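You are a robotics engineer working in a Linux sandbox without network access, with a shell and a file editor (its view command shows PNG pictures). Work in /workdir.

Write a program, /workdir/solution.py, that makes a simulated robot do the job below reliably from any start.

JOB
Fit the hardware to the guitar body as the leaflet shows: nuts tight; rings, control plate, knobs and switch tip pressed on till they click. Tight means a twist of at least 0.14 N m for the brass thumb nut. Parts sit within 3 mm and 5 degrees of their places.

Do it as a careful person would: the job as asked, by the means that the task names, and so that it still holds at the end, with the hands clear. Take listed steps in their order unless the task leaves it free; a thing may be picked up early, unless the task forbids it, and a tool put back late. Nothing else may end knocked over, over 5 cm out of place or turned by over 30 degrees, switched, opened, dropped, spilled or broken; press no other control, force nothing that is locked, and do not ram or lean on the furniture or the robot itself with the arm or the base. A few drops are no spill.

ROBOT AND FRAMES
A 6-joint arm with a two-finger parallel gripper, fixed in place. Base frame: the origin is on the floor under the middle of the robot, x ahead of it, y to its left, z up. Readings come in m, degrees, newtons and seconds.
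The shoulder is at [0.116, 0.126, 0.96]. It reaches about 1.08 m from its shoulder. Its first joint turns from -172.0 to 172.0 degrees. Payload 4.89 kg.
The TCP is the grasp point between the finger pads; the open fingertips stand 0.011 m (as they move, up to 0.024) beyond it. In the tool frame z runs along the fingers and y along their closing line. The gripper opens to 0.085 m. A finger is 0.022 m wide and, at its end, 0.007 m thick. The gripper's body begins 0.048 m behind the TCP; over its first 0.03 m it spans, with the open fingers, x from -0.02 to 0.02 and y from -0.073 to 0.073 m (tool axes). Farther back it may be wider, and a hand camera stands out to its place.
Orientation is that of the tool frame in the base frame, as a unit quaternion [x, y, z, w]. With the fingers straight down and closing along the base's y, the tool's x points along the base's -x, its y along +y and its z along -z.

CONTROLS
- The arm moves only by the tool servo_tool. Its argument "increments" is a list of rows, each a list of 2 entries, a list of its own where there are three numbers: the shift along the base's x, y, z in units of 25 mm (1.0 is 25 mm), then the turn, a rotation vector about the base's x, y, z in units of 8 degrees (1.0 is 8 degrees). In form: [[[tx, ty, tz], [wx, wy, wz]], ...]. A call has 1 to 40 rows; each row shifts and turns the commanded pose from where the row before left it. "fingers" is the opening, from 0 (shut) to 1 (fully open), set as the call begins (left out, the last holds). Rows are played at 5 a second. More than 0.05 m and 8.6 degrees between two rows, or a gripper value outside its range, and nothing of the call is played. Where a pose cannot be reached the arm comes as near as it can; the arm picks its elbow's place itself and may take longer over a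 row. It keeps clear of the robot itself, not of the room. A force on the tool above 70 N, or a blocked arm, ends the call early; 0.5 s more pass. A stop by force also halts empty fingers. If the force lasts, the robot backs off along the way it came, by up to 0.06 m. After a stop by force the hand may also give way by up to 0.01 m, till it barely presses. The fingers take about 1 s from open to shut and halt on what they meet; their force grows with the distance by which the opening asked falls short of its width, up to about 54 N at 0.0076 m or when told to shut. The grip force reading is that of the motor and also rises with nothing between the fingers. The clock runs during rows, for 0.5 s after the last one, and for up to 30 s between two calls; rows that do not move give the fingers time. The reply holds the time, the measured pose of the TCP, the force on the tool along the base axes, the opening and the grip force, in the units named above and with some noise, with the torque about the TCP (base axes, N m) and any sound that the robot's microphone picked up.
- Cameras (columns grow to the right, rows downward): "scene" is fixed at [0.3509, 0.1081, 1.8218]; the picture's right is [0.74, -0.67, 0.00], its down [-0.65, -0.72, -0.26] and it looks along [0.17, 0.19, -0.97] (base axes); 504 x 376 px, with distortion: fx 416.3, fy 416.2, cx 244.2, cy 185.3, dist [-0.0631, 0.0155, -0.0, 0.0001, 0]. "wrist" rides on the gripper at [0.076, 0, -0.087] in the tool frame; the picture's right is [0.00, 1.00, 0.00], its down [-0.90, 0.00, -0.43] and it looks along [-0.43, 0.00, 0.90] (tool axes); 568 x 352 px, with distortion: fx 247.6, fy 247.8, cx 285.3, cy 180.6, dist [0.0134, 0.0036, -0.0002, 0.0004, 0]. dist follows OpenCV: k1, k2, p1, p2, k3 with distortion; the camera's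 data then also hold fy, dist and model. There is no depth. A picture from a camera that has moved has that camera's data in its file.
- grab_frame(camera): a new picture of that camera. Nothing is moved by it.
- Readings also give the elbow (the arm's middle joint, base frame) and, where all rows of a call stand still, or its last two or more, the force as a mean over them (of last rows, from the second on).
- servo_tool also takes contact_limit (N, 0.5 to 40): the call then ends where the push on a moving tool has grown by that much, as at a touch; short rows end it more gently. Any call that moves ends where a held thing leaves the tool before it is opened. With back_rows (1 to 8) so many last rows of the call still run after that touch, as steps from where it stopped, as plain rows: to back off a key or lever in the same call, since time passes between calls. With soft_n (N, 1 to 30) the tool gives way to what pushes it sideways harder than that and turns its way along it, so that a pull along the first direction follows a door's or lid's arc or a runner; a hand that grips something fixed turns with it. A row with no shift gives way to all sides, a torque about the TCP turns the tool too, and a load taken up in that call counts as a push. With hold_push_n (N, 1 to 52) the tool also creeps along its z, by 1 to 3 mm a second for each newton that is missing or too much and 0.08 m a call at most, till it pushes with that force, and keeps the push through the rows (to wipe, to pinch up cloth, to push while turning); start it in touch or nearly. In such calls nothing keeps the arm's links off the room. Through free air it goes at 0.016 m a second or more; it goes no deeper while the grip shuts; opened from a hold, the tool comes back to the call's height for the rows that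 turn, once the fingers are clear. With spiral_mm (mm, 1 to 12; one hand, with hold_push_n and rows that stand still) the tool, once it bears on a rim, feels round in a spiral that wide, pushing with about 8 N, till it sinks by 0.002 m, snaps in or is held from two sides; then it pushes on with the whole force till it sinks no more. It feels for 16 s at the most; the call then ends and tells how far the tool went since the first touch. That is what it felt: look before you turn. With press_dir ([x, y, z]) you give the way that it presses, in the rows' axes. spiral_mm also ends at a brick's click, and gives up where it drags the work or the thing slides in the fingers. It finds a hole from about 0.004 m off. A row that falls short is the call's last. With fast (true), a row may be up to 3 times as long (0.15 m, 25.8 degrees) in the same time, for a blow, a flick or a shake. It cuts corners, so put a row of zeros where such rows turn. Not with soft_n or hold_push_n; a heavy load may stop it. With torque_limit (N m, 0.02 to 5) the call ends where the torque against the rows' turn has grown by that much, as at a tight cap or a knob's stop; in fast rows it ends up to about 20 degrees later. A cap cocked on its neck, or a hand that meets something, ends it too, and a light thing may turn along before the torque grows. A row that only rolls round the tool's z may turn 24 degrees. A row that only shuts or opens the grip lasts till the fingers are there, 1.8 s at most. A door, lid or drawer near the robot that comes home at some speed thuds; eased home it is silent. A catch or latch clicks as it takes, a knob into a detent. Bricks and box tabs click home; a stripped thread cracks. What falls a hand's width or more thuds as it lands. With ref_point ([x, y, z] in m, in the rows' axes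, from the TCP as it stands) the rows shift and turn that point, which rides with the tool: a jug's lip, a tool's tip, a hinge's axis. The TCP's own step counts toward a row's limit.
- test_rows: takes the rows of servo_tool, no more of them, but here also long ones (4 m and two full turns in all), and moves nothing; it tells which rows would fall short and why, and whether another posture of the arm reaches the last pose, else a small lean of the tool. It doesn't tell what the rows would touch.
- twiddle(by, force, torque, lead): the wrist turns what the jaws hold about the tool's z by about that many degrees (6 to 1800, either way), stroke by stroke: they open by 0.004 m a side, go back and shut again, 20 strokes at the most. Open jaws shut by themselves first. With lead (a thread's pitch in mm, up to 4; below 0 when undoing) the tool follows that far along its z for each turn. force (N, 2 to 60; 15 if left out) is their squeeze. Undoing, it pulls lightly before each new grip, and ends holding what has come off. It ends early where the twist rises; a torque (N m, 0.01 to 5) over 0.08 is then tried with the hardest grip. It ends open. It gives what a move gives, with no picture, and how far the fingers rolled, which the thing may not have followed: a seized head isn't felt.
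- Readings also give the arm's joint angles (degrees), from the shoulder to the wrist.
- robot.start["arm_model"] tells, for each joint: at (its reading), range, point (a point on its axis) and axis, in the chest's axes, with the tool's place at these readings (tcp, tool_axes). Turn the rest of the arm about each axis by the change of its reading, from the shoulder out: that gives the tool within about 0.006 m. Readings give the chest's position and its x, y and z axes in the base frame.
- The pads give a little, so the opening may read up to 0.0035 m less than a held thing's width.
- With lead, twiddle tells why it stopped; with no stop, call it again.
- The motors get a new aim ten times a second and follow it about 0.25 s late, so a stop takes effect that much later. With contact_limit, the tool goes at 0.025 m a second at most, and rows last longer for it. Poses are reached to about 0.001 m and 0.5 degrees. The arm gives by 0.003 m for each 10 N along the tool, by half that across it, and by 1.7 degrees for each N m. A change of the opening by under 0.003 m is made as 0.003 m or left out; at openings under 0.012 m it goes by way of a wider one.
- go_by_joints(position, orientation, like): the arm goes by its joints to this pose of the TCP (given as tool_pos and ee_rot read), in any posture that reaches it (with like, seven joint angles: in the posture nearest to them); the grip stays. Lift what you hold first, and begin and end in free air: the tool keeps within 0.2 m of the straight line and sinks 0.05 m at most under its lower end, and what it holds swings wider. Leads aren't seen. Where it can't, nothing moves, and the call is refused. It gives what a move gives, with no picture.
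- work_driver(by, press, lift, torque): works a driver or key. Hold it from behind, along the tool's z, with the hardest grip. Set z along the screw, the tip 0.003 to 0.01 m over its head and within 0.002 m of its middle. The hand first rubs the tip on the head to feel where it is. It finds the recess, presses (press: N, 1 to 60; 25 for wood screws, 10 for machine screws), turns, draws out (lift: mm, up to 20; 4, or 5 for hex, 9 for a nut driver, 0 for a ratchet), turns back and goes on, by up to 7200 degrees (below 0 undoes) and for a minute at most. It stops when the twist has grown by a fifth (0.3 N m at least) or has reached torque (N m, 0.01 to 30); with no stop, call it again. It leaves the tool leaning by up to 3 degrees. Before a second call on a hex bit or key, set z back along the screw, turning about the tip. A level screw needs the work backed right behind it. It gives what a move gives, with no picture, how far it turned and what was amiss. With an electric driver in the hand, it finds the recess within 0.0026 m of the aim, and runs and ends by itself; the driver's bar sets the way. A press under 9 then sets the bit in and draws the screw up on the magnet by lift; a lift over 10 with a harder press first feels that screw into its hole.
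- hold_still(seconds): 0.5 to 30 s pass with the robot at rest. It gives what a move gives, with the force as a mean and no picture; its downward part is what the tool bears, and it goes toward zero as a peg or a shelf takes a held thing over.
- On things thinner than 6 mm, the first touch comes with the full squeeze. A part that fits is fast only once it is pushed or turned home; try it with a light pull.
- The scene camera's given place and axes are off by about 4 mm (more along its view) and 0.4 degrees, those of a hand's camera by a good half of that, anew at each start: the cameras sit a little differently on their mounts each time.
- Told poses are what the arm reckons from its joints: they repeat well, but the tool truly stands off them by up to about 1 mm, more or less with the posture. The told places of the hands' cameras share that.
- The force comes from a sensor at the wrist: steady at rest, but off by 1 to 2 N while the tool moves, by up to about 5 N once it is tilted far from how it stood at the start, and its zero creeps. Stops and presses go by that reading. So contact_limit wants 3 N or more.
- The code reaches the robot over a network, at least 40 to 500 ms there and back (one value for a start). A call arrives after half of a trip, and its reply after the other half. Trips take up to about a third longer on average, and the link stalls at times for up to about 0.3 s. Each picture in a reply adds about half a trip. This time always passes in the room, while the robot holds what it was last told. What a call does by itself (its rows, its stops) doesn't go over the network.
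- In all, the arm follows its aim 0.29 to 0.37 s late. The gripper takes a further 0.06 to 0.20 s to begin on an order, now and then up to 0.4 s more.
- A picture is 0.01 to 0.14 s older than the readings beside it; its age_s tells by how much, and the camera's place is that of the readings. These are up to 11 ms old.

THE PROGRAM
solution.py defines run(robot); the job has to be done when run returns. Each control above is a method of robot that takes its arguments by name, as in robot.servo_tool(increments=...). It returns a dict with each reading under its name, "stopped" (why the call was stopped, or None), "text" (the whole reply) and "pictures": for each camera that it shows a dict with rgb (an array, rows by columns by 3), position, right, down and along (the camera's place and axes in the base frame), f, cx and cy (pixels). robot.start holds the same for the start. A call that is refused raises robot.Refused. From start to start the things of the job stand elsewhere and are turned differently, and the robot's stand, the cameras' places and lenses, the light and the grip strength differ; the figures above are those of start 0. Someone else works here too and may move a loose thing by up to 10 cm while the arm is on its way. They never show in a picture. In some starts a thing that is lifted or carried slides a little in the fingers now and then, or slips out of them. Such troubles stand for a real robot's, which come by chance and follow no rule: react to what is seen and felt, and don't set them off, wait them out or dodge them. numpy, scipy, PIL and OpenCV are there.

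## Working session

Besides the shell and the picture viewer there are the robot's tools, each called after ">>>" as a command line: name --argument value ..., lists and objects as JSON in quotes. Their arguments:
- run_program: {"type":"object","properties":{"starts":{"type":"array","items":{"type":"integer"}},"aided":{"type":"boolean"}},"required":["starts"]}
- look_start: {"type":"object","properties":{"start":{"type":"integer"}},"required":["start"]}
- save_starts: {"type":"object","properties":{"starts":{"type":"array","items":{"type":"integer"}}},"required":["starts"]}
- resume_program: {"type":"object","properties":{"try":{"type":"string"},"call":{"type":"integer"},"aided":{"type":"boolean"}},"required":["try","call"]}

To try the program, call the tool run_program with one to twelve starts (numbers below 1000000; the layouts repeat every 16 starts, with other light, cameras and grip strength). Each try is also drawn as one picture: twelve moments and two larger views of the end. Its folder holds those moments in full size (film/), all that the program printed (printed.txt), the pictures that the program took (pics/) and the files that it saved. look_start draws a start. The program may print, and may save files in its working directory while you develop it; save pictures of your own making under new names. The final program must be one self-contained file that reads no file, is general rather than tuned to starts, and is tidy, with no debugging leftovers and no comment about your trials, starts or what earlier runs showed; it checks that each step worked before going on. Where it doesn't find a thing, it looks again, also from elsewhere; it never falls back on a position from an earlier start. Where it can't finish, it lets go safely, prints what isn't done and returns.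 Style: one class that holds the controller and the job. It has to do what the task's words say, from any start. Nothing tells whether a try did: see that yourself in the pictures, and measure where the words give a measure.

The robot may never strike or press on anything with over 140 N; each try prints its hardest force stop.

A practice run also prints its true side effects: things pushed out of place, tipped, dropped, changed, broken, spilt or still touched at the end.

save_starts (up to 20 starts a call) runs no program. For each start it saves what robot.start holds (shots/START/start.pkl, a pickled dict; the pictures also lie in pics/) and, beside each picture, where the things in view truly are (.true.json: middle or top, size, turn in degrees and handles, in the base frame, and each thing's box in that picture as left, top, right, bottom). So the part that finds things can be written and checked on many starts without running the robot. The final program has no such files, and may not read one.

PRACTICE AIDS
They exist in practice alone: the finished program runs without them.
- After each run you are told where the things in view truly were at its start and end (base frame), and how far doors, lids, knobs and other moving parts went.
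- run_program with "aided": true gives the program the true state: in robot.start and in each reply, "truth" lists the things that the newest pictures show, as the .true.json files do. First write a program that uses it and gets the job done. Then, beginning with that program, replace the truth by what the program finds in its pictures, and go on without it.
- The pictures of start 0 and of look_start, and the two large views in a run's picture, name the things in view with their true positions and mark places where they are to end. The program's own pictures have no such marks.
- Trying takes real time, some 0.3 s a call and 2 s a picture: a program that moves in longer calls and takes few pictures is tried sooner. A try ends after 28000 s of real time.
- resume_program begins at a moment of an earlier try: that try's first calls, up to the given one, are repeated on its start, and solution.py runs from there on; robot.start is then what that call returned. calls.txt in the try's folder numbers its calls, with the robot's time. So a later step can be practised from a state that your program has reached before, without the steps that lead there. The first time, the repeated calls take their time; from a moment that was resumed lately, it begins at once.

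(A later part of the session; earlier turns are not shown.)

```bash
cd /workdir && cat src/a_geom.py
```

```text
"""Fit the hardware to a guitar body in the order of the leaflet.

Everything is found by fitting simple solid models to the pictures of the hand camera. Poses
are 4 x 4 matrices in metres; the models are written in millimetres, each standing on z = 0.
"""
from functools import cache
from itertools import product
from types import SimpleNamespace as Record

import cv2
import numpy as np
from scipy.interpolate import CubicSpline
from scipy.ndimage import map_coordinates, maximum_filter
from scipy.spatial.transform import Rotation

MM = 1e-3
X, Y, Z = np.eye(3)

# The tone of each paint on a level face, against that of the table, and how far it may stray.
PAINT = {name: k for k, name in enumerate("black brass cream hole maple mat paper red steel walnut".split())}
PAINTS = np.float32([(-0.17, -0.34, -1.2, 0.07, 0.08, 0.6), (0.07, 0.68, 0.0, 0.12, 0.25, 0.6),
                     (-0.13, -0.14, 0.3, 0.04, 0.06, 0.45), (-0.1, -0.15, -1.8, 0.4, 0.5, 0.8),
                     (-0.03, 0.01, 0.22, 0.04, 0.06, 0.4), (-0.25, -0.35, -0.3, 0.04, 0.06, 0.4),
                     (-0.16, -0.27, 0.3, 0.05, 0.06, 0.5), (0.34, -0.03, -0.43, 0.13, 0.15, 0.5),
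                     (-0.17, -0.27, 0.25, 0.05, 0.06, 0.5), (0.1, -0.09, -0.65, 0.07, 0.12, 0.4)])
# How the tone changes on an upright face; there brass mirrors the table.
SIDE_TONES = np.float32([(0.17, 0.45, -0.7) if name == "brass" else (0.04, 0.08, -0.75) for name in PAINT])


# ---------------------------------------------------------------- geometry

def pose(axes=np.eye(3), origin=(0, 0, 0)):
    T = np.eye(4)
    T[:3, :3], T[:3, 3] = axes, origin
    return T


def shift(x=0.0, y=0.0, z=0.0):
    return pose(origin=(x, y, z))


def turn(axis, degrees, about=np.zeros(3)):
    R = cv2.Rodrigues(np.asarray(axis, float) * np.radians(degrees))[0]
    return pose(R, about - R @ about)


def nudge(step):
    return pose(cv2.Rodrigues(np.asarray(step[3:6], float))[0], step[:3])


def inverse(T):
    return pose(T[:3, :3].T, -T[:3, :3].T @ T[:3, 3])


def apply(T, points):
    return points @ T[:3, :3].T + T[:3, 3]


def length(v):
    return np.linalg.norm(v, axis=-1)


def dot(a, b):
    return (a * b).sum(-1)


def unit(v):
    return v / np.maximum(length(v), 1e-12)[..., None]


def angle(a, b):
    return np.degrees(np.arccos(np.clip(dot(unit(a), unit(b)), -1, 1)))


def align(a, b, about=np.zeros(3)):
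    """The least turn that takes direction a to direction b."""
    axis = np.cross(a, b)
    if length(axis) < 1e-9:
        axis = np.cross(a, X if abs(a[0]) < 0.9 else Y)
    return turn(unit(axis), angle(a, b), about)


def rotation_between(A, B):
    return Rotation.from_matrix(B[:3, :3] @ A[:3, :3].T).as_rotvec(degrees=True)


def heading(degrees):
    a = np.radians(degrees)
    return np.stack([np.cos(a), np.sin(a), 0 * a], -1)


def yaw_of(T):
    return np.degrees(np.arctan2(T[1, 0], T[0, 0]))


# ---------------------------------------------------------------- solid models

def block(x, y, half_x, half_y, low, high, paint=None, edges=1.0, filled=True):
    """A box. `edges` is the trust in its edges, or in its lower and its upper ones; if not filled it is only a drawing."""
    return Record(round=False, middle=np.array([x, y, (low + high) / 2]) * MM, paint=paint,
                  half=np.array([half_x, half_y, (high - low) / 2]) * MM, edges=np.ones(2) * edges, filled=filled)


def disc(x, y, radius, low, high, paint=None, edges=1.0, filled=True):
    solid = block(x, y, radius, radius, low, high, paint, edges, filled)
    solid.round = True
    return solid


def spaced(half, step):
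    count = max(1, round(2 * half / step))
    return (np.arange(count) + 0.5) / count * 2 * half - half


def circle(radius, step):
    count = max(8, round(2 * np.pi * radius / step))
    return heading(np.arange(count) * 360 / count)


def edge_samples(solid, step):
    """Points on the edges of a solid as rows of (point, tangent, trust)."""
    half, rows = solid.half, []
    levels = {-half[2], half[2]}
    if solid.round:
        rows = [(d * half[0] + z * Z, np.cross(Z, d)) for z in levels for d in circle(half[0], step * 0.6)]
    else:
        for along, first, second in ((0, 1, 2), (1, 0, 2), (2, 0, 1)):
            if half[along] > 0.7 * MM:
                for a, b, c in product(spaced(half[along] - 0.6 * MM, step), {-half[first], half[first]},
                                       {-half[second], half[second]}):
                    point = np.zeros(3)
                    point[[along, first, second]] = a, b, c
                    rows.append((point, np.eye(3)[along]))
    return [[*(solid.middle + p), *t, solid.edges[int(p[2] > 0)]] for p, t in rows if solid.edges[int(p[2] > 0)]]


def face_samples(solid, step, inset):
    """Points on the faces of a solid as rows of (point, normal)."""
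    half, rows = solid.half, []
    inner = np.maximum(half - inset, 1e-5)
    for normal, first, second in ((2, 0, 1), (0, 1, 2), (1, 0, 2))[:1 if solid.round or not half[2] else 3]:
        for sign, a, b in product((-1, 1), spaced(inner[first], step), spaced(inner[second], step)):
            if not solid.round or np.hypot(a, b) <= inner[0]:
                point = np.zeros(3)
                point[[normal, first, second]] = sign * half[normal], a, b
                rows.append((point, sign * np.eye(3)[normal]))
    if solid.round:
        rows += [(d * half[0] + z * Z, d) for d in circle(half[0], step) for z in spaced(inner[2], step)]
    return np.array([[*(solid.middle + p), *n] for p, n in rows])


def bulk(solids):
    """Solids packed into arrays, for distances and lines of sight."""
    return Record(middle=np.array([s.middle for s in solids]), half=np.array([s.half for s in solids]),
                  round=np.array([s.round for s in solids]), slabs=[])


def distance(body, points):
    """Signed distance from points to a bulk, in its own frame."""
    away = np.abs(points[:, None] - body.middle)
    over = away - body.half
    if body.round.any():
        over[:, body.round, 0] = np.hypot(away[:, body.round, 0], away[:, body.round, 1]) - body.half[body.round, 0]
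        over[:, body.round, 1] = -1.0
    gap = (length(np.maximum(over, 0)) + np.minimum(over.max(2), 0)).min(1)
    for outline, top in body.slabs:
        over = np.stack([outline(points), points[:, 2] - top], 1)
        gap = np.minimum(gap, length(np.maximum(over, 0)) + np.minimum(over.max(1), 0))
    return gap


def hidden(body, eye, points, grow):
    """Which points the bulk, grown by a margin, hides from the eye."""
    half = body.half + grow
    ray = (points - eye)[:, None] + 1e-12
    start = eye - body.middle
    first, second = (-half - start) / ray, (half - start) / ray
    enter, leave = np.minimum(first, second), np.maximum(first, second)
    if body.round.any():
        flat, start = ray[..., :2], start[body.round, :2]
        a, b = (flat ** 2).sum(2), (flat * start).sum(2)
        square = b * b - a * ((start ** 2).sum(1) - half[body.round, 0] ** 2)
        root = np.sqrt(np.maximum(square, 0))
        enter[:, body.round, 0] = np.where(square > 0, (-b - root) / a, np.inf)
        leave[:, body.round, 0] = (-b + root) / a
    enter, leave = np.maximum(enter.max(2), 0), np.minimum(leave.min(2), 1)
    covered = ((enter < leave) & (half > 0).all(1)).any(1)
    for outline, top in body.slabs:
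        below = np.flatnonzero(points[:, 2] < top - MM)
        covered[below] |= outline(eye + ray[below, 0] * (top - eye[2]) / ray[below, 0, 2:]) < grow
    return covered


def model(solids, step=2.5 * MM):
    """What the eye and the hand need to know of a thing that is made of these solids."""
    filled = [s for s in solids if s.filled]
    shape = bulk(filled)
    edges = np.array([row for s in solids for row in edge_samples(s, step)])
    shape.edges = edges[distance(shape, edges[:, :3]) > -0.2 * MM]
    shape.posts = [s for s in solids if s.round and s.edges.any() and s.half[2] > 3 * MM]
    faces, shape.paints = [], []
    for solid in (s for s in solids if s.paint):
        rows = face_samples(solid, step * 1.3, 1.2 * MM)
        others = [s for s in solids if s is not solid and (s.filled or s.paint and solid.filled)]
        if others:
            keep = distance(bulk(others), rows[:, :3] + rows[:, 3:] * 0.1 * MM) > (MM if solid.filled else 0)
            rows = rows[keep]
        faces += list(rows)
        shape.paints += [PAINT[solid.paint]] * len(rows)
    shape.faces, shape.paints = np.array(faces), np.array(shape.paints, int)
    shape.skin = np.vstack([skin(s, 2 * step) for s in filled])
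    shape.low, shape.high = shape.skin.min(0), shape.skin.max(0)
    shape.centre = (shape.low + shape.high) / 2
    shape.radius = length(shape.high - shape.centre)
    return shape


def skin(solid, step):
    """Points all over a solid, its corners included."""
    if solid.round:
        levels = np.linspace(-1, 1, int(2 * solid.half[2] / step) + 2) * solid.half[2]
        points = [d * solid.half[0] + z * Z for d in circle(solid.half[0], step * 0.6) for z in levels]
        return solid.middle + np.array(points + [-solid.half[2] * Z, solid.half[2] * Z])
    grid = np.array(list(product(*(np.linspace(-1, 1, int(2 * h / step) + 2) for h in solid.half))))
    return solid.middle + grid[np.abs(grid).max(1) > 0.999] * solid.half


def hole(x, y, radius, z):
    return disc(x, y, radius, z, z, "hole", filled=False)


def part_model(solids, grips, rests, spins, step=2.5 * MM):
    """A part. `grips` are the (axis, box) across which it can be pinched, `rests` its directions
    that can point up, the usual ones first, and `spins` its turns about z that change nothing."""
    shape = model(solids, step)
    shape.grips, shape.rests, shape.spins, shape.is_round = grips, unit(np.array(rests)), spins, len(spins) > 2
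    shape.ups = np.array([turn(Z, spin)[:3, :3] @ up for up in shape.rests for spin in spins])
    shape.doubts = np.repeat([0.0, 0.02, 0.05, 0.05, 0.05][:len(rests)], len(spins))
    return shape


def pickup_model(wood):
    return part_model([block(0, 0, 18, 35, 0, 24, wood, 0.7), block(0, 0, 17, 34, 24, 25.5, wood, 0)]
                      + [block(x, 0, 1.5, 28, 25.8, 25.8, "steel", filled=False) for x in (-8, 8)],
                      [(axis, block(0, 0, 18, 35, 0, 24)) for axis in (X, Y)], (Z, X, Y, -Z), HALF_TURNS)


def guitar_model():
    """The body; its top is z = 0, x runs to the neck and the controls lie on the side of -y."""
    rim = np.array([
        (161.8, -28.2), (157.7, -50.0), (152.4, -69.5), (141.4, -87.9), (120.6, -96.5), (90.5, -99.4),
        (70.5, -96.8), (50.5, -93.1), (30.8, -97.8), (11.0, -109.9), (-18.8, -124.8), (-49.3, -132.0),
        (-79.5, -135.8), (-109.7, -131.6), (-140.2, -119.1), (-164.3, -95.9), (-175.2, -64.7),
        (-177.6, -30.0), (-173.8, 5.0), (-166.6, 39.8), (-156.5, 71.5), (-139.4, 99.9), (-109.4, 121.8),
        (-74.5, 132.6), (-39.0, 126.7), (-8.9, 114.4), (21.4, 101.5), (50.5, 90.0), (80.5, 95.1),
        (110.5, 103.0), (140.5, 106.9), (163.1, 99.6), (177.8, 75.5), (173.4, 49.8), (168.1, 27.2)]) * MM
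    run = np.r_[0, np.cumsum(length(np.diff(rim, axis=0)))]
    curve, along = CubicSpline(run, rim), np.linspace(0, run[-1], 160)
    cavities = np.array([(-10, 0, 18.6, 35.7), (63.8, 0, 18.5, 35.7), (-66.1, -96, 46.7, 10.8), (134, 0, 27, 28.1)])
    posts = [solid for side in (-1, 1) for solid in (
        disc(-62, 37 * side, 7.85, 0, 4), disc(-62, 37 * side, 2.25, 4, 18, edges=0),
        disc(-110, 41 * side, 6.9, 0, 2), disc(-110, 41 * side, 3, 2, 25, edges=0))]
    shape = model([block(*cavity, 0, 0, filled=False) for cavity in cavities] + posts, 3.5 * MM)
    edges = shape.edges
    on_post = distance(shape, edges[:, :3]) < MM
    edges = edges[(edges[:, 0] < 160 * MM) & ~(on_post & (edges[:, 2] < MM))]
    flat = np.zeros((len(along), 1))
    shape.rim = np.hstack([curve(along), flat])
    shape.edges = np.vstack([edges, np.hstack([shape.rim, unit(curve(along, 1)), flat, flat + 0.6])])
    shape.centre, shape.radius = np.zeros(3), 0.2
    shape.low, shape.high = shape.rim.min(0) - Z, shape.rim.max(0) + shape.high[2] * Z

    inside = np.zeros((600, 600), np.uint8)
    cv2.fillPoly(inside, [np.round(shape.rim[:, :2] / MM + 300).astype(np.int32)], 1)
    field = (cv2.distanceTransform(1 - inside, cv2.DIST_L2, 5) - cv2.distanceTransform(inside, cv2.DIST_L2, 5)) * MM

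    def outline(points):
        return map_coordinates(field, points[:, 1::-1].T / MM + 300, order=1, mode="nearest")

    def top_face(points):
        beside = (abs(points[:, None, :2] - cavities[:, :2] * MM) - cavities[:, 2:] * MM).max(2).min(1)
        return np.maximum(outline(points), -beside)

    shape.outline, shape.slabs = outline, [(top_face, 0.0), (outline, -CAVITY_DEPTH)]
    faces = face_samples(block(0, 0, 180, 140, -1, 0), 0.02, 0)
    shape.faces = faces[(faces[:, 5] > 0) & (top_face(faces) < -6 * MM)]
    shape.paints = np.full(len(shape.faces), PAINT["red"])
    return shape


def finger_reach(opening):
    """How far the fingertips stand beyond the TCP; they swing forward as they shut."""
    return np.sqrt(0.0575 ** 2 - (opening / 2 - 0.0057) ** 2) - 0.033


def hand_solids(opening, swell=0.0):
    """The pads first, then the rest of the fingers and the gripper's body, in the tool frame."""
    gap, tip = opening / 2 / MM, finger_reach(opening) / MM
    layers = ((11 + swell, 0, 7.2 + swell, 37.5, 0), (8, 0, 13, 38, 17), (13.5, 2, 22, 52, 36))
    fingers = [block(0, side * (gap + (inner + outer) / 2), half, (outer - inner) / 2, tip - back, tip - front)
               for half, inner, outer, back, front in layers for side in (-1, 1)]
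    links = [block(0, side * (gap + 16), 19.5, 16, tip - 75, tip - 46) for side in (-1, 1)]
    return fingers + links + [block(0, 0, 20, max(gap + 32, 64), -100, -50), disc(0, 0, 52, -170, -78)]


@cache
def hand_skin(millimetres):
    """Points all over the hand at an opening, and the room that each of them needs."""
    solids = hand_solids(millimetres * MM, 1.0)
    skins = [skin(solid, (5 if k < 2 else 12) * MM) for k, solid in enumerate(solids)]
    margins = [np.full(len(points), (0.4, 1.0, 3.0)[min(k // 2, 2)] * MM) for k, points in enumerate(skins)]
    return np.vstack(skins), np.concatenate(margins)


ATTITUDES = np.array([turn(heading(towards), lean) @ turn(Z, spin) @ turn(Y, 180) for spin in range(0, 360, 15)
                      for lean, towards in [(0, 0), *product((10, 20, 30, 40), range(0, 360, 30))]])
GUITAR_HEIGHT = 40 * MM
CAVITY_DEPTH = 12 * MM
MAT_HEIGHT = 9 * MM
MAT_OFFSET = 0.31
LEANING_GAP = 2.8 * MM
FLOORS = (0.0, MAT_HEIGHT, GUITAR_HEIGHT, GUITAR_HEIGHT - CAVITY_DEPTH, GUITAR_HEIGHT + 13.5 * MM)
GUITAR = guitar_model()
MAT = model([block(0, 0, 80, 130, 0, 9, "mat")], 9 * MM)
LEAFLET = model([block(0, 161, 210, 161, -3, 0, "paper")], 15 * MM)
LEAFLET_FOOT = model([block(0, 96, 212, 98, 0, 20)], 0.1)
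LEAFLET_LEAN = turn(X, 55)
HALF_TURNS, ANY_TURN = (0, 180), range(0, 360, 15)
SHAPES = {
    "walnut pickup": pickup_model("walnut"),
    "maple pickup": pickup_model("maple"),
    "ring": part_model([block(x, 0, 2.5, 44, 0, 8.8, "cream", 0) for x in (-21.5, 21.5)]
                       + [block(0, y, 19, 4, 0, 8.8, "cream", 0) for y in (-40, 40)]
                       + [block(0, 0, 24, 44, 0, 8.8, filled=False), block(0, 0, 19, 36, 0, 8.8, filled=False)],
                       [(X, block(0, 0, 24, 44, 0, 8.8))] + [(Y, block(0, y, 19, 4, 0, 8.8)) for y in (-40, 40)],
                       (Z,), HALF_TURNS),
    "control plate": part_model([block(0, 0, 14.8, 54, 11, 13, "steel"), block(0, 0, 10, 46, 0, 11, edges=0),
                                 disc(0, 36, 5.7, 13, 14.2, "black"), disc(0, 36, 2, 14.2, 30, "black", 0.5)]
                                + [solid for y in (-36, 0) for solid in (
                                    disc(0, y, 5.5, 13, 15, edges=0), disc(0, y, 3, 15, 28, edges=0.3))],
                                [(X, block(0, 0, 14.8, 54, 9.5, 13)), (Z, block(0, 0, 10, 46, 0, 13))],
                                [Z] + [(side * x, 0, z) for x, z in ((79, -62), (92, 40)) for side in (-1, 1)], (0,)),
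    "tailpiece": part_model([block(0, 0, 8.9, 51.9, 0, 12, "black")]
                            + [hole(0, y, 3.55, z) for y in (-41, 41) for z in (0, 12)],
                            [(axis, block(0, 0, 8.9, 51.9, 0, 12)) for axis in (X, Z)], (Z, X, Y), HALF_TURNS),
    "bridge": part_model([block(0, 0, 7, 43.8, 0, 11, "steel")]
                         + [block(0, (k - 2.5) * 10.4, 2.8, 3.8, 11, 14, "brass", 0.4) for k in range(6)]
                         + [disc(0, y, 2.95, z, z, filled=False) for y in (-37, 37) for z in (0, 11)],
                         [(X, block(0, 0, 7, 43.8, 0, 11)), (Z, block(0, 0, 2.8, 30, 0, 14))]
                         + [(Z, block(0, y, 7, 6.3, 0, 11)) for y in (-37.5, 37.5)],
                         (Z, X, Y, -Z), HALF_TURNS),
    "nut": part_model([disc(0, 0, 5.2, 0, 2.7, edges=0.7), disc(0, 0, 9.3, 2.7, 13.2, "brass"),
                       *(disc(0, 0, 3.1, z, z, filled=False) for z in (0, 13.2))],
                      [(Y, block(0, 0, 0, 9.55, 3, 13)), (Z, block(0, 0, 4, 4, 0, 13))],
                      (Z, X, -Z), ANY_TURN, 2 * MM),
    "knob": part_model([disc(0, 0, 9, 0, 8, "walnut", (0.7, 0)), disc(0, 0, 8.5, 8, 16, "walnut", (0, 1)),
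                        disc(0, 0, 8.5, 16, 16, "maple", 0, False), hole(0, 0, 3.1, 0)],
                       [(Y, block(0, 0, 0, 9.1, 0, 16)), (Z, block(0, 0, 7, 7, 0, 16))],
                       (Z, X, -Z), ANY_TURN, 2 * MM),
    "switch tip": part_model([disc(0, 0, 6.1, 0, 17.4, "cream"), disc(0, 0, 4.8, 17.4, 18.5, "cream", 0.5),
                              hole(0, 0, 2, 0)],
                             [(Y, block(0, 0, 0, 6.1, 0, 17.4)), (Z, block(0, 0, 3.5, 3.5, 0, 18.5))],
                             (X, Z, -Z), ANY_TURN, 1.5 * MM),
}


def resting(shape, up):
    """The pose of a shape that lies on z = 0 over the origin, with its direction `up` pointing up."""
    T = align(up, Z) @ shift(*-shape.centre)
    return shift(z=-apply(T, shape.skin)[:, 2].min()) @ T


def levelled(shape, T):
    """The pose turned about its centre till the shape lies in the nearest of its rests."""
    up = shape.ups[np.argmax(shape.ups @ T[2, :3])]
    if shape.is_round and abs(up[2]) < 0.5:
        up = unit(T[2, :3] * [1, 1, 0])
    return align(T[:3, :3] @ up, Z, apply(T, shape.centre)) @ T


def is_level(shape, T):
    return length(apply(levelled(shape, T), shape.skin) - apply(T, shape.skin)).max() < 1.5 * MM


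def ranked(trials):
    """Trials, each a tuple that begins with a score, the best first."""
    return sorted(trials, key=lambda trial: -trial[0])


def best_of(trials):
    return ranked([*trials, (-1.0, None)])[0]


def grasp_table(shape):
    """Every way to pinch a part: tool poses in its frame, with widths, costs and families of like attitude."""
    poses, rows = [], []
    for across, box in shape.grips:
        inward, width = X if across[2] else -Z, 2 * box.half @ across
        frame = pose(np.stack([np.cross(across, inward), across, inward], 1), box.middle)
        half = abs(box.half @ frame[:3, :3])
        patch = np.array([(a, 0, b) for a in spaced(half[0], 2 * MM) for b in spaced(half[2], MM)])
        most = min(1.0, 0.022 / max(half) / 2) * len(patch)
        for pitch in (0,) if shape.is_round and across[2] else range(0, 360, 5):
            local = patch @ turn(Y, pitch)[:3, :3]
            tips = np.array(list(product(np.arange(-4, 5) * max(2.5 * MM, max(half) / 6), [0],
                                         local[:, 2].min() + np.arange(1.0, 34 + max(half) / MM) * MM)))
            inside = tips[:, None] - local
            inside = np.minimum(0.011 - abs(inside[..., 0]), 0.018 - abs(inside[..., 2] - 0.018))
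            hold = np.clip(inside / (3 * MM), 0, 1)
            firm = hold.sum(1) > 0.012 * most
            hold, tips, depths = hold[firm], tips[firm], inside[firm].max(1)
            lever = length(apply(frame, hold @ patch / hold.sum(1)[:, None]) - shape.centre)
            costs = 400 * lever + 100 * abs(tips[:, 0]) + 60 * width - 12 * np.log(np.minimum(hold.sum(1) / most, 0.8))
            for flip in (0, 180):
                tools = np.tile(turn(Z, flip), (len(tips), 1, 1))
                tools[:, :3, 3] = tips - finger_reach(width) * Z
                poses.append(frame @ turn(Y, pitch) @ tools)
                rows += [(width, depth, cost, len(poses)) for depth, cost in zip(depths, costs)]
    widths, depths, costs, families = np.transpose(rows)
    return Record(poses=np.concatenate(poses), widths=widths, depths=depths, costs=costs, families=families)


def stages(shape):
    """Poses to set a part down in: those upright, leaning so that it drops upright, on its end and on its side."""
    if shape.is_round:
        return [resting(shape, Z)], [], [], [resting(shape, X)]
    ups = np.unique(shape.ups.round(3), axis=0)
    return ([resting(shape, Z)], [shift(z=LEANING_GAP) @ resting(shape, turn(Y, lean)[:3, 2]) for lean in (-40, 40)],
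            *([resting(shape, up) for up in ups if abs(up[axis]) > 0.9] for axis in (1, 0)))


def slot(name, x, y, entry, rest, seat, yaw=0, press=None):
    """A part's place on the guitar. Its underside engages at the height `entry`, comes to lie at `rest`
    and ends at `seat`; `press` is the (height on the part, opening) for fingertips that press it home."""
    return Record(name=name, pose=shift(x * MM, y * MM) @ turn(Z, yaw), entry=entry * MM, rest=rest * MM,
                  seat=seat * MM, press=press and np.array(press) * MM, part=None, done=False)


SLOTS = [slot("walnut pickup", -10, 0, 0, -12, -12), slot("maple pickup", 63.8, 0, 0, -12, -12),
         *(slot("ring", x, 0, 13.5, 2, 0, press=(8.8, 41)) for x in (-10, 63.8)),
         slot("tailpiece", -110, 0, 25, 2, 2), slot("bridge", -62, 0, 18, 4, 4),
         *(slot("nut", -110, y, 25, 19.8, 14) for y in (-41, 41)),
         slot("control plate", -66.1, -96, 0, -6, -11, -90, press=(13, 16)),
         slot("switch tip", -30.1, -96, 19, 10.5, 5, press=(18.7, 0)),
         *(slot("knob", x, -96, 16.5, 6.7, 5, press=(16, 0)) for x in (-102.1, -66.1))]
PLATE = [slot.name for slot in SLOTS].index("control plate")
```

```bash
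cd /workdir && cat src/b_vision.py src/c_arm.py
```

```text
# ---------------------------------------------------------------- pictures

def make_view(picture):
    """A picture with its camera; `told` is the camera's pose as the robot gives it."""
    axes = Rotation.from_matrix(np.stack([picture[k] for k in ("right", "down", "along")], 1)).as_matrix()
    told = pose(axes, picture["position"])
    return Record(told=told, pose=told, image=cv2.GaussianBlur(np.float32(picture["rgb"]), (0, 0), 0.6),
                  focal=np.array([picture["f"], picture.get("fy", picture["f"])]),
                  middle=np.array([picture["cx"], picture["cy"]]),
                  lens=np.asarray(picture.get("dist", np.zeros(5)), float), hand=[], table=None)


def to_pixels(view, points):
    """Pixels of points that are given in the camera's frame."""
    flat = points[..., :2] / np.maximum(points[..., 2:], MM)
    x, y = flat[..., 0], flat[..., 1]
    k1, k2, p1, p2, k3 = view.lens
    r = np.minimum(x * x + y * y, 3.0)
    bent = np.stack([x * k + 2 * p1 * x * y + p2 * (r + 2 * x * x),
                     y * k + p1 * (r + 2 * y * y) + 2 * p2 * x * y], -1)
    return bent * view.focal + view.middle


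def project(view, points):
    return to_pixels(view, apply(inverse(view.pose), points))


def sample(image, pixels, how=cv2.INTER_LINEAR):
    grid = np.float32(pixels).reshape(len(pixels), -1, 2)
    values = cv2.remap(image, grid[..., 0], grid[..., 1], how, borderMode=cv2.BORDER_REPLICATE)
    return values.reshape(pixels.shape[:-1] + image.shape[2:])


def in_sight(view, points, things):
    """Which points the view shows; `things` are the (shape, pose) that may be in the way."""
    pixels = project(view, points)
    seen = ((pixels > 3) & (pixels < np.array(view.image.shape[1::-1]) - 4)).all(1)
    for (shape, T), grow in [(t, 0.6 * MM) for t in view.hand] + [(t, -0.1 * MM) for t in things]:
        if seen.any():
            back = inverse(T)
            seen[seen] = ~hidden(shape, apply(back, view.pose[:3, 3]), apply(back, points[seen]), grow)
    return seen


def edges_from(shape, eye):
    """The edges of a shape with the flanks of its round solids, as seen from a point in its frame."""
    rows = [shape.edges]
    for post in shape.posts:
        to_eye = (eye - post.middle) * [1, 1, 0]
        lean = min(post.half[0] / max(length(to_eye), 1e-6), 1.0)
        for side, z in product((-1, 1), spaced(post.half[2] - MM, 1.5 * MM)):
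            out = unit(to_eye) * lean + side * np.cross(Z, unit(to_eye)) * np.sqrt(1 - lean ** 2)
            rows.append([[*(post.middle + out * post.half[0] + z * Z), *Z, post.edges.mean() * (lean < 0.3)]])
    return np.vstack(rows)


def outline_in(view, shape, T, others):
    """The edge points of a shape that a view shows: world points, pixels, normals and trust."""
    rows = edges_from(shape, apply(inverse(T), view.pose[:3, 3]))
    rows = rows[in_sight(view, apply(T, rows[:, :3]), [(shape, T), *others])]
    points = apply(T, rows[:, :3])
    pixels = project(view, points)
    run = project(view, points + rows[:, 3:6] @ T[:3, :3].T * 1e-4) - pixels
    scale = view.focal[0] * 1e-4 / length(points - view.pose[:3, 3])
    tangents = unit(run)
    normals = tangents[:, ::-1] * [1, -1]
    apart = pixels[None] - pixels[:, None]
    across, along = np.abs((apart * normals[:, None]).sum(2)), np.abs((apart * tangents[:, None]).sum(2))
    crowded = ((across > 0.7) & (across < 2.2) & (along < 2.5) & (np.abs(tangents @ tangents.T) > 0.97)).any(1)
    return points, pixels, normals, rows[:, 6] * np.minimum(length(run) / scale, 1) * np.where(crowded, 0.4, 1)


def find_edges(view, pixels, normals, reach):
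    """Along each normal, how far off the likeliest edge is and how clear it is, from 0 to 1."""
    steps = np.arange(-reach - 1.5, reach + 1.6, 0.5)
    tangents = normals[:, ::-1] * [-1, 1]
    grid = (pixels[:, None, None] + steps[:, None, None] * normals[:, None, None]
            + np.array([-1, 0, 1])[:, None] * tangents[:, None, None])
    patch = sample(view.image, grid, cv2.INTER_CUBIC)
    profile = patch.mean(2)
    slope = length(profile[:, 2:] - profile[:, :-2])
    skew = length(patch[:, 1:-1, 2] - patch[:, 1:-1, 0]) / 2
    contrast = np.maximum(slope - skew, 0) / (length(profile[:, 1:-1]) + 40)
    peaks = (slope[:, 1:-1] >= slope[:, 2:]) & (slope[:, 1:-1] > slope[:, :-2])
    clear = (contrast / (contrast + 0.03))[:, 1:-1] * peaks
    best, row = np.argmax(clear * np.exp(-0.5 * (steps[2:-2] / reach) ** 2), 1), np.arange(len(pixels))
    before, at, after = (slope[row, best + k] for k in range(3))
    fine = np.clip(0.5 * (before - after) / np.minimum(before - 2 * at + after, -1e-6), -0.5, 0.5)
    return steps[2:-2][best] + 0.5 * fine, clear[row, best]


def pixel_slopes(view, points, normals, about, axes):
    """How pixels move along their normals as points shift along and turn about these axes."""
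    moves = [np.broadcast_to(a, points.shape) for a in axes.T] + [np.cross(a, points - about) for a in axes.T]
    moved = project(view, points + np.array(moves) * 1e-5) - project(view, points)
    return (moved * normals).sum(2).T / 1e-5


def fit(shape, start, views, freedom, reaches, others=(), axes=np.eye(3), mount=None):
    """Move a shape from `start` till its edges lie on those of the views.

    `freedom` is how far (mm, degrees) it may be off along and about `axes`. With `mount`, the
    place of the camera on the hand is fitted too, and kept in that record.
    """
    spread = np.r_[np.array(freedom[:3]) * MM, np.radians(freedom[3:])]
    if mount:
        spread = np.r_[spread, [5 * MM] * 3, np.radians([0.6] * 3)]
    state, T = np.zeros(len(spread)), start
    frame = pose(axes, apply(start, shape.centre))
    for reach in reaches:
        slopes, offsets, trusts = [], [], []
        for view in views:
            points, pixels, normals, trust = outline_in(view, shape, T, others)
            if len(points) < 4:
                continue
            offset, clear = find_edges(view, pixels, normals, reach)
            slope = pixel_slopes(view, points, normals, apply(T, shape.centre), axes)
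            if mount:
                slope = np.hstack([slope, -pixel_slopes(view, points, normals, view.pose[:3, 3], view.pose[:3, :3])])
            slopes.append(slope * spread)
            offsets.append(offset)
            trusts.append(trust * clear ** 2)
        if not slopes:
            break
        slope, offset, trust = np.vstack(slopes), np.concatenate(offsets), np.concatenate(trusts)
        step = np.zeros(len(spread))
        for _ in range(5):
            weight = trust / (1 + ((offset - slope @ step) / (0.35 * reach)) ** 2) / (0.7 * reach) ** 2
            step = np.linalg.solve(slope.T @ (slope * weight[:, None]) + np.eye(len(spread)),
                                   slope.T @ (weight * offset) - state)
        state += step
        T = frame @ nudge(state * spread) @ inverse(frame) @ start
        if mount:
            mount.pose = mount.pose @ nudge((step * spread)[6:])
            for view in views:
                view.pose = view.told @ mount.pose
    return T


def tone(rgb):
    """Colours as the logarithms of red over green, green over blue, and green."""
    return np.log(np.maximum(rgb, 0) + 4) @ np.float32([[1, 0, 0], [-1, 1, 1], [0, -1, 0]])


def likeness(tones, paints, upward=1.0):
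    """How well tones, taken against that of the table, suit these paints; side faces are darker and vary more."""
    side = 1 - np.clip(upward, 0, 1)[..., None]
    off = (tones - PAINTS[paints, :3] - side * SIDE_TONES[paints]) / PAINTS[paints, 3:] / (1 + 0.7 * side)
    return 1 / (1 + dot(off, off) / 4) ** 2


def edge_match(shape, T, views, others=(), share=0.0):
    """How well the views bear out the edges of a shape at T, from 0 to 1; at least this share of them should show."""
    found, sought = 0.0, 3.0
    for view in views:
        _, pixels, normals, trust = outline_in(view, shape, T, others)
        if len(pixels):
            offset, clear = find_edges(view, pixels, normals, 1.5)
            found += trust @ (clear * np.exp(-0.5 * (offset / 0.8) ** 2))
            sought += trust.sum()
    return found / max(sought, share * shape.edges[:, 6].sum())


def paint_match(shape, T, views, others=()):
    """How well the views bear out its paints, from 0 to 1. A hole has to be darker than the face around it."""
    points, normals = apply(T, shape.faces[:, :3]), shape.faces[:, 3:] @ T[:3, :3].T
    found, sought = np.zeros((2, len(PAINTS)))
    for view in views:
        seen = dot(unit(view.pose[:3, 3] - points), normals) > 0.35
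        seen &= (shape.paints != PAINT["steel"]) | (normals[:, 2] > 0.5)
        seen[seen] = in_sight(view, points[seen] + normals[seen] * 0.2 * MM, [(shape, T), *others])
        if seen.any():
            paints, facing = shape.paints[seen], normals[seen]
            tones = tone(sample(view.image, project(view, points[seen]))) - view.table
            suits, weights = likeness(tones, paints, facing[:, 2]), np.clip(facing[:, 2], 0.3, 1)
            holes = paints == PAINT["hole"]
            around = ~holes & (facing @ facing[np.argmax(holes)] > 0.9)
            if around.any():
                suits[holes] = np.clip((np.median(tones[around, 2]) - tones[holes, 2]) / 0.6, 0, 1)
                weights[holes] = 3.0
            found += np.bincount(paints, suits * weights, len(PAINTS))
            sought += np.bincount(paints, weights, len(PAINTS))
    if not sought.any():
        return 0.0
    return np.exp(np.average(np.log(found / np.maximum(sought, 1e-9) + 0.03), weights=sought ** 0.3))


def score(shape, T, views, others=(), share=0.0):
    return edge_match(shape, T, views, others, share) * (0.15 + paint_match(shape, T, views, others))


# ---------------------------------------------------------------- searching

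def chart(views, frame, half, cell, others=()):
    """Evidence on a grid of level planes: for a height, maps of edges in 8 directions and of each paint."""
    x, y = np.meshgrid(*(np.arange(-h, h, cell) for h in half))
    flat = np.stack([x, y, 0 * x], -1)
    sides = np.float32(heading(np.arange(8) * 22.5))

    @cache
    def layer(level):
        points = apply(frame, flat + level * 2 * cell * Z)
        total, count = np.zeros((8 + len(PAINTS),) + x.shape, np.float32), np.zeros(x.shape, np.float32)
        for view in views:
            coarse = points[2::4, 2::4]
            seen = in_sight(view, coarse.reshape(-1, 3), others).reshape(coarse.shape[:2])
            if not seen.any():
                continue
            seen = cv2.resize(np.float32(seen), x.shape[::-1]) ** 2
            blur = 0.4 * cell * view.focal[0] / length(view.pose[:3, 3] - coarse).min()
            image = sample(cv2.GaussianBlur(view.image, (0, 0), blur), project(view, points))
            down, right = np.gradient(image, axis=(0, 1))
            slopes = np.array([length(right * a + down * b) for a, b, _ in sides])
            contrast = np.maximum(slopes - np.roll(slopes, 4, 0), 0) / (length(image) + 40)
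            tones = tone(image) - view.table
            total += seen * np.array([*(contrast / (contrast + 0.03)), *(likeness(tones, p) for p in PAINT.values())])
            count += seen
        return total / np.maximum(count, 0.7)

    return Record(layer=layer, frame=frame, cell=cell, points=flat)


def stencil(shape, rest, cell):
    """The edges and paints of a resting shape that show from above, as rows of (point, channel, weight)."""
    back = inverse(rest)

    def shown(points):
        return sum(~hidden(shape, apply(back, 0.3 * Z + 0.08 * side), points, -0.1 * MM)
                   for side in heading(np.arange(4) * 90.0 + 45)) >= 3

    edges = edges_from(shape, apply(back, Z))
    tangents = edges[:, 3:6] @ rest[:3, :3].T
    flanks = np.arange(len(edges)) >= len(shape.edges)
    keep = (shown(edges[:, :3]) | flanks) & (abs(tangents[:, 2]) < 0.85) & (edges[:, 6] > 0)
    top = (shape.faces[:, 3:] @ rest[2, :3] > 0.5) & shown(shape.faces[:, :3] + shape.faces[:, 3:] * 0.2 * MM)
    keep, top = (np.flatnonzero(k)[::1 + k.sum() // most] for k, most in ((keep, 70), (top, 45)))
    weights = np.bincount(shape.paints[top], minlength=len(PAINTS))[shape.paints[top]] ** -0.6
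    return Record(edges=apply(rest, edges[keep, :3]), trusts=edges[keep, 6] / edges[keep, 6].sum(),
                  normals=np.degrees(np.arctan2(tangents[keep, 1], tangents[keep, 0])) + 90,
                  faces=apply(rest, shape.faces[top, :3]), paints=shape.paints[top],
                  weights=weights / max(weights.sum(), 1e-9))


def search(maps, shape, rest, floors, spins, count):
    """The likeliest poses of a shape that rests in a given way; `floors` maps heights to where they are."""
    marks, (rows, columns) = stencil(shape, rest, maps.cell), maps.points.shape[:2]

    def gather(points, channels, weights):
        total = np.zeros((rows, columns), np.float32)
        for (x, y, level), channel, weight in zip(np.int32(np.round(points / maps.cell / [1, 1, 2])), channels, weights):
            total[max(-y, 0):rows - max(y, 0), max(-x, 0):columns - max(x, 0)] += np.float32(weight) * maps.layer(
                level)[channel, max(y, 0):rows + min(y, 0), max(x, 0):columns + min(x, 0)]
        return total

    poses = [shift(z=height) @ turn(Z, spin) for height in floors if np.any(floors[height]) for spin in spins]
    best, which = np.zeros((rows, columns), np.float32), np.zeros((rows, columns), int)
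    for k, T in enumerate(poses):
        edges = gather(apply(T, marks.edges), np.int32(np.round((marks.normals + yaw_of(T)) / 22.5)) % 8, marks.trusts)
        value = edges * (0.15 + gather(apply(T, marks.faces), 8 + marks.paints, marks.weights)) * floors[T[2, 3]]
        which[value > best] = k
        best = np.maximum(best, value)
    peaks = np.argwhere((best == maximum_filter(best, int(8 * MM / maps.cell) + 3)) & (best > 0.02))
    peaks = sorted(map(tuple, peaks), key=lambda peak: -best[peak])[:count]
    return [maps.frame @ shift(*maps.points[p]) @ poses[which[p]] @ rest for p in peaks]


# ---------------------------------------------------------------- the controller and the job

class GuitarJob:
    """Drives the arm and does the job. A step that fails raises RuntimeError."""

    STILL = [[0.0] * 3, [0.0] * 3]
    FULL_OPENING = 85 * MM
    SQUEEZE = 7.5 * MM
    NUT_TORQUE = 0.2
    GIVE = np.array([0.15, 0.15, 0.3]) * MM
    SIDEWAYS = (-0.74, 0.94)  # beyond these the open fingers near the forearm, or the wrist's axes fall in line

    def __init__(self, robot):
        self.robot = robot
        self.sounds = ""
        self.read(robot.start)
        arm = robot.start["arm_model"]
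        points, axes = np.array(arm["point"]), np.array(arm["axis"])
        flat = points - np.outer(points @ axes[1], axes[1])
        self.arm = Record(base=np.array(robot.start["chest position"]) + points[0], roll=arm["range"][6][1] - 2,
                          offset=(points[6] - points[0]) @ axes[1], upper=length(flat[3] - flat[1]),
                          fore=length(flat[4] - flat[3]), wrist=abs((points[6] - points[4]) @ axes[5]),
                          hand=(arm["tcp"] - points[5]) @ axes[6])
        self.camera = inverse(self.tool) @ make_view(robot.start["pictures"]["wrist"]).told
        self.mount = Record(pose=np.eye(4))
        self.table = 0.74
        self.tone = None
        self.guitar = None
        self.leaflet = []
        self.mats = []
        self.slots = [Record(**vars(slot)) for slot in SLOTS]
        self.parts = [Record(name=slot.name, shape=SHAPES[slot.name], pose=None, seen=None, mistaken=[],
                             staged=False, leaned=False, misses=0) for slot in SLOTS]
        self.snags = []
        self.held = None
        self.grasp = None
        self.width = 0.0
        self.sag = 0.0
        self.grasps = {}
        self.tare = np.zeros(3)

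    # ---- readings and motion

    def read(self, reply):
        self.tool = pose(Rotation.from_quat(reply["ee_rot"]).as_matrix(), reply["tool_pos"])
        self.opening = reply["grip_width"]
        self.force = np.array(reply.get("mean force", reply["force"]))
        self.sounds += str(reply.get("heard", ""))
        self.reply = reply
        return reply

    def posture(self, T):
        """The arm at one or many tool poses: its spare reach, its last joint's roll, where its wrist lies,
        and the nearest direction that the hand is allowed to point in."""
        arm, x, z = self.arm, T[..., :3, 0], T[..., :3, 2]
        knuckle = T[..., :3, 3] - arm.hand * z
        out = knuckle - arm.base
        ahead = heading(np.degrees(np.arctan2(out[..., 1], out[..., 0])
                                   - np.arcsin(np.minimum(1.0, arm.offset / length(out[..., :2])))))
        side = np.cross(Z, ahead)
        link = unit(np.cross(z, side))
        wrist = knuckle - arm.wrist * link
        stretch = np.hypot(dot(wrist - arm.base, ahead), wrist[..., 2] - arm.base[2])
        roll = np.degrees(np.arctan2(dot(np.cross(x, link), z), -dot(link, x)))
        spare = arm.upper + arm.fore - 6 * MM - stretch
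        sideways = np.clip(dot(z, side), *self.SIDEWAYS)[..., None]
        allowed = np.cross(side, link) * np.sqrt(1 - sideways ** 2) + side * sideways
        return Record(spare=spare, roll=roll, ahead=ahead, allowed=allowed,
                      ok=(spare > 0) & (stretch > 0.25) & (abs(roll) < arm.roll) & (length(allowed - z) < 1e-3),
                      joints=np.stack([knuckle + 0.06 * z, knuckle, wrist, wrist - arm.offset * side], -2))

    def waypoints(self, start, goal, step):
        """Poses on a straight way to the goal, with the wrist rolling evenly within its range."""
        rolls = self.posture(start).roll, self.posture(goal).roll
        lean = angle(start[:3, 2], goal[:3, 2])
        axis = unit(np.cross(start[:3, 2], goal[:3, 2])) if lean > 1e-3 else X
        turning = max(length(rotation_between(start, goal)), np.hypot(lean, rolls[1] - rolls[0]))
        count = int(max(length(goal[:3, 3] - start[:3, 3]) / step, turning / 7.0)) + 1
        while count < 400:
            poses = []
            for share in np.arange(1, count) / count:
                T = pose(turn(axis, lean * share)[:3, :3] @ start[:3, :3],
                         start[:3, 3] + share * (goal[:3, 3] - start[:3, 3]))
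                T = align(T[:3, 2], self.posture(T).allowed, T[:3, 3]) @ T
                posture = self.posture(T)
                T[:3, 3] += posture.ahead * min(posture.spare + 2 * MM, 0)
                slip = rolls[0] + share * (rolls[1] - rolls[0]) - self.posture(T).roll
                poses.append(T @ turn(Z, slip))
            poses.append(goal)
            if all(length(rotation_between(a, b)) < 8 and length(b[:3, 3] - a[:3, 3]) < 0.048
                   for a, b in zip([start] + poses, poses)):
                return poses
            count += 1 + count // 8
        raise RuntimeError("no smooth way for the arm")

    def way(self, start, goals, step):
        return [T for a, b in zip([start, *goals], goals) for T in self.waypoints(a, b, step)]

    def play(self, rows, **options):
        """Play rows, in several calls if need be; tells whether they all ran."""
        for first in range(0, len(rows), 40):
            self.read(self.robot.servo_tool(increments=rows[first:first + 40], **options))
            if self.has_lost_load():
                raise RuntimeError(f"the {self.held.name} has slipped out of the fingers")
            if self.reply["stopped"]:
                return False
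        return True

    def has_lost_load(self):
        return self.held is not None and self.opening < self.width - 4 * MM

    @staticmethod
    def row(step, turning=np.zeros(3)):
        return [(step / 0.025).tolist(), (turning / 8).tolist()]

    def move(self, *goals, step=0.04, **options):
        poses = self.way(self.tool, goals, step)
        return self.play([self.row(b[:3, 3] - a[:3, 3], rotation_between(a, b))
                          for a, b in zip([self.tool] + poses, poses)] + [self.STILL], **options)

    def is_at(self, goal, within, degrees):
        return length(goal[:3, 3] - self.tool[:3, 3]) < within and length(rotation_between(self.tool, goal)) < degrees

    def go(self, *goals, step=0.04, opening=None):
        """Move through free air and come to rest at the last goal."""
        options = {} if opening is None else {"fingers": min(opening / self.FULL_OPENING, 1.0)}
        for legs in (goals, goals[-1:], goals[-1:]):
            if not self.move(*legs, step=step, **options) and (len(legs) > 1 or "left" not in self.reply["stopped"]):
                raise RuntimeError(f"the arm was stopped: {self.reply['stopped']}")
            if self.is_at(goals[-1], 4 * MM, 2):
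                self.tare = self.force
                return
            if length(self.force) > 12:
                raise RuntimeError("the hand has met something")
        raise RuntimeError("the arm fell short of its goal")

    def home_in(self, goal, across=0.3 * MM, along=MM, swing=np.full(3, 3 * MM)):
        """Come to a pose close by within these limits, unless something is in the way.

        The arm ignores small steps, so each try swings out and back.
        """
        if not self.is_at(goal, 2 * MM, 1):
            self.go(goal, step=0.01)
        for gain in (1.0, 0.7) + (0.5,) * 7:
            off, turning = goal[:3, 3] - self.tool[:3, 3], rotation_between(self.tool, goal)
            if length(off[:2]) < across and abs(off[2]) < along and length(turning) < 0.6:
                break
            self.play([self.row(swing), self.row(gain * off - swing, gain * turning)] + [self.STILL] * 2)
            if length(self.force - self.tare) > 4:
                return self.ease()

    def lower(self, goal, step, limit):
        """Go slowly to a pose; tells whether the hand got there without a touch."""
        return self.move(goal, step=step, contact_limit=limit)

    def set_fingers(self, opening):
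        self.play([self.STILL] * 4, fingers=min(opening / self.FULL_OPENING, 1.0))

    def ease(self):
        """Give way till the tool presses on nothing."""
        if length(self.force - self.tare) > 2.5:
            self.play([self.STILL] * 3)
        for _ in range(3):
            push = self.force - self.tare
            if length(push) < 2.5:
                break
            axes = self.tool[:3, :3]
            self.play([self.row(axes @ (push @ axes * self.GIVE))] + [self.STILL] * 2)

    def raised(self, T, height):
        """The pose lifted till the TCP is at this height, drawn in where the arm is too short."""
        T = shift(z=max(0.0, height - T[2, 3])) @ T
        posture = self.posture(T)
        return shift(*posture.ahead * min(posture.spare, 0)) @ T

    def cruising(self, T):
        """The height of the TCP at which the fingertips, or what they hold, pass over the guitar's top."""
        if not self.held:
            return self.table + GUITAR_HEIGHT + 0.064
        hang = T[2, 3] - apply(T @ inverse(self.grasp), self.held.shape.skin)[:, 2].min()
        return self.table + GUITAR_HEIGHT + hang + self.sag + 8 * MM

    def travel(self, goal, opening=None):
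        """Go up, across over everything on the table, and down to the goal; a load is carried low, with room to sag."""
        height = max(self.cruising(self.tool), self.cruising(goal))
        sag = shift(z=-(self.sag if self.held else 0.012))
        back = -Y if self.guitar is None else -self.guitar[:3, 1]
        for rise, aside in product((0, 0.01, 0.02, 0.03, 0.05, 0.1, 0.2, 0.3), (0, 0.08)):
            if aside and rise < 0.03:
                continue
            ends = [self.raised(T, height + rise) for T in (self.tool, goal)]
            route = [ends[0], *(self.raised(shift(*back * aside) @ T, 0) for T in ends if aside), ends[1]]
            poses = sag @ np.array(self.way(route[0], route[1:], 0.01 if self.held else 0.02))
            if self.room(poses, max(opening or 0, self.opening), self.things(), self.held).min() > 6 * MM:
                break
        pause = 2 if self.held or rise else 0
        self.go(*route[:1] * pause, *route, *route[-1:] * pause, goal, opening=opening, step=0.025 if self.held else 0.04)

    # ---- room for the hand

    def loose(self):
        return [part for part in self.parts if all(part is not slot.part for slot in self.slots)]

    def things(self, but=None):
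        """The (shape, pose) of everything that is known to lie on the table."""
        known = [(p.shape, p.pose) for p in self.parts if p.pose is not None and p is not but and p is not self.held]
        return known + self.leaflet + self.mats + ([(GUITAR, self.guitar)] if self.guitar is not None else [])

    def gaps(self, points, things, table=None, horizon=0.02):
        """How far each point is from the table and, up to the horizon, from these things."""
        flat = points.reshape(-1, 3)
        gap, low, high = flat[:, 2] - (table or self.table), flat.min(0), flat.max(0)
        for shape, T in things:
            centre = apply(T, shape.centre)
            if length(centre - np.clip(centre, low, high)) < shape.radius + horizon:
                local = apply(inverse(T), flat)
                near = ((local > shape.low - horizon) & (local < shape.high + horizon)).all(1)
                if near.any():
                    gap[near] = np.minimum(gap[near], distance(shape, local[near]))
        return gap.reshape(points.shape[:-1])

    def room(self, poses, opening, things, load=None):
        """The least room that the wrist, the camera, the hand and its load have to spare at each tool pose."""
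        def spread(tools, points):
            return points @ tools[:, :3, :3].transpose(0, 2, 1) + tools[:, None, :3, 3]

        balls = np.hstack([spread(poses, apply(self.camera, -12 * MM * Z[None])), self.posture(poses).joints])
        spare = (self.gaps(balls, things, horizon=0.09) - [0.034, 0.05, 0.06, 0.07, 0.065]).min(1)
        points, margins = hand_skin(round(opening / MM))
        if load:
            points = np.vstack([points, apply(inverse(self.grasp), load.shape.skin)])
            margins = np.r_[margins, np.zeros(len(load.shape.skin))]
        clear = spare > 0
        if clear.any():
            gaps = self.gaps(spread(poses[clear], points), things, horizon=0.012)
            spare[clear] = np.minimum(spare[clear], (gaps - margins).min(1))
        return spare

    def easiest(self, poses, costs, opening, things):
        """Of these tool poses, the cheapest that the arm can take with room to spare: (cost, index, room)."""
        posture = self.posture(poses)
        sights = poses[:, :3, :3] @ -self.camera[:3, 3]
        costs = (costs + 0.3 * angle(poses[:, :3, 2], -Z) + 0.3 * np.maximum(angle(sights, -Z) - 45, 0)
                 + 400 * np.maximum(0.03 - posture.spare, 0) + 0.3 * np.maximum(abs(posture.roll) - 150, 0)
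                 + 0.005 * abs(posture.roll))
        for snag in self.snags:
            costs = costs + 20 * ((length(poses[:, :3, 3] - snag[:3, 3]) < 0.012) & (abs(dot(poses[:, :3, 1], snag[:3, 1])) > 0.95))
        order = np.flatnonzero(posture.ok & (posture.spare > 5 * MM))
        order, most = order[np.argsort(costs[order])], -6 * MM
        for batch in np.split(order, np.arange(2, len(order), 16)):
            if len(batch):
                rooms = self.room(poses[batch], opening, things)
                most = max(most, rooms.max())
                if most > 0:
                    first = batch[np.argmax(rooms > 0)]
                    return costs[first], first, most
        return np.inf, None, most

    # ---- looking

    def look(self):
        view = make_view(self.robot.grab_frame(camera="wrist")["pictures"]["wrist"])
        self.tool = view.told @ inverse(self.camera)
        view.pose, view.table = view.told @ self.mount.pose, self.tone
        view.hand = [(bulk(hand_solids(self.opening)), self.tool)]
        return view

    def aim(self, point, span, ray, but=None):
        """Put the camera about `span` from a point, looking at it as nearly along `ray` as the arm allows."""
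        index, slant, back = np.meshgrid(np.arange(len(ATTITUDES)), (8, 18, 28), (0, 0.025, 0.06, 0.11))
        poses, slant, back = ATTITUDES[index.ravel()], slant.ravel(), back.ravel()
        sights = dot(poses[:, :3, :3], (heading(slant) @ np.array([Z, -X, Y]))[:, None])
        eyes = point - sights * (span + back)[:, None]
        poses[:, :3, 3] = eyes - poses[:, :3, :3] @ self.camera[:3, 3]
        posture = self.posture(poses)
        cost = (angle(sights, ray) + 0.25 * angle(poses[:, :3, 2], -Z) + 0.1 * abs(slant - 18) + 250 * back
                + 0.015 * abs(posture.roll - self.posture(self.tool).roll))
        usable = np.flatnonzero(posture.ok)
        if not len(usable):
            raise RuntimeError("the place is out of the camera's reach")
        lines = point + 4 * MM * Z - sights[usable, None] * np.array([8, 14, 21, 30, 42, 60])[:, None] * MM
        cost[usable] += 40 * (self.gaps(lines, self.things(but), horizon=MM) < 0).any(1)
        order = usable[np.argsort(cost[usable])]
        for batch in np.split(order, np.arange(12, len(order), 12)):
            for k in batch[self.room(poses[batch], self.FULL_OPENING, self.things(), self.held) > 8 * MM]:
                self.travel(poses[k], None if self.held else self.FULL_OPENING)
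                return self.look()
        raise RuntimeError("no place to look from")

    def on_guitar(self, x, y, z=0.0):
        return apply(self.guitar, np.array([x, y, z]))

    def slanted(self, bearing, slant):
        """A line of sight that is `slant` degrees off the vertical, towards a bearing on the guitar."""
        return heading(yaw_of(self.guitar) + bearing) * np.sin(np.radians(slant)) - Z * np.cos(np.radians(slant))
```

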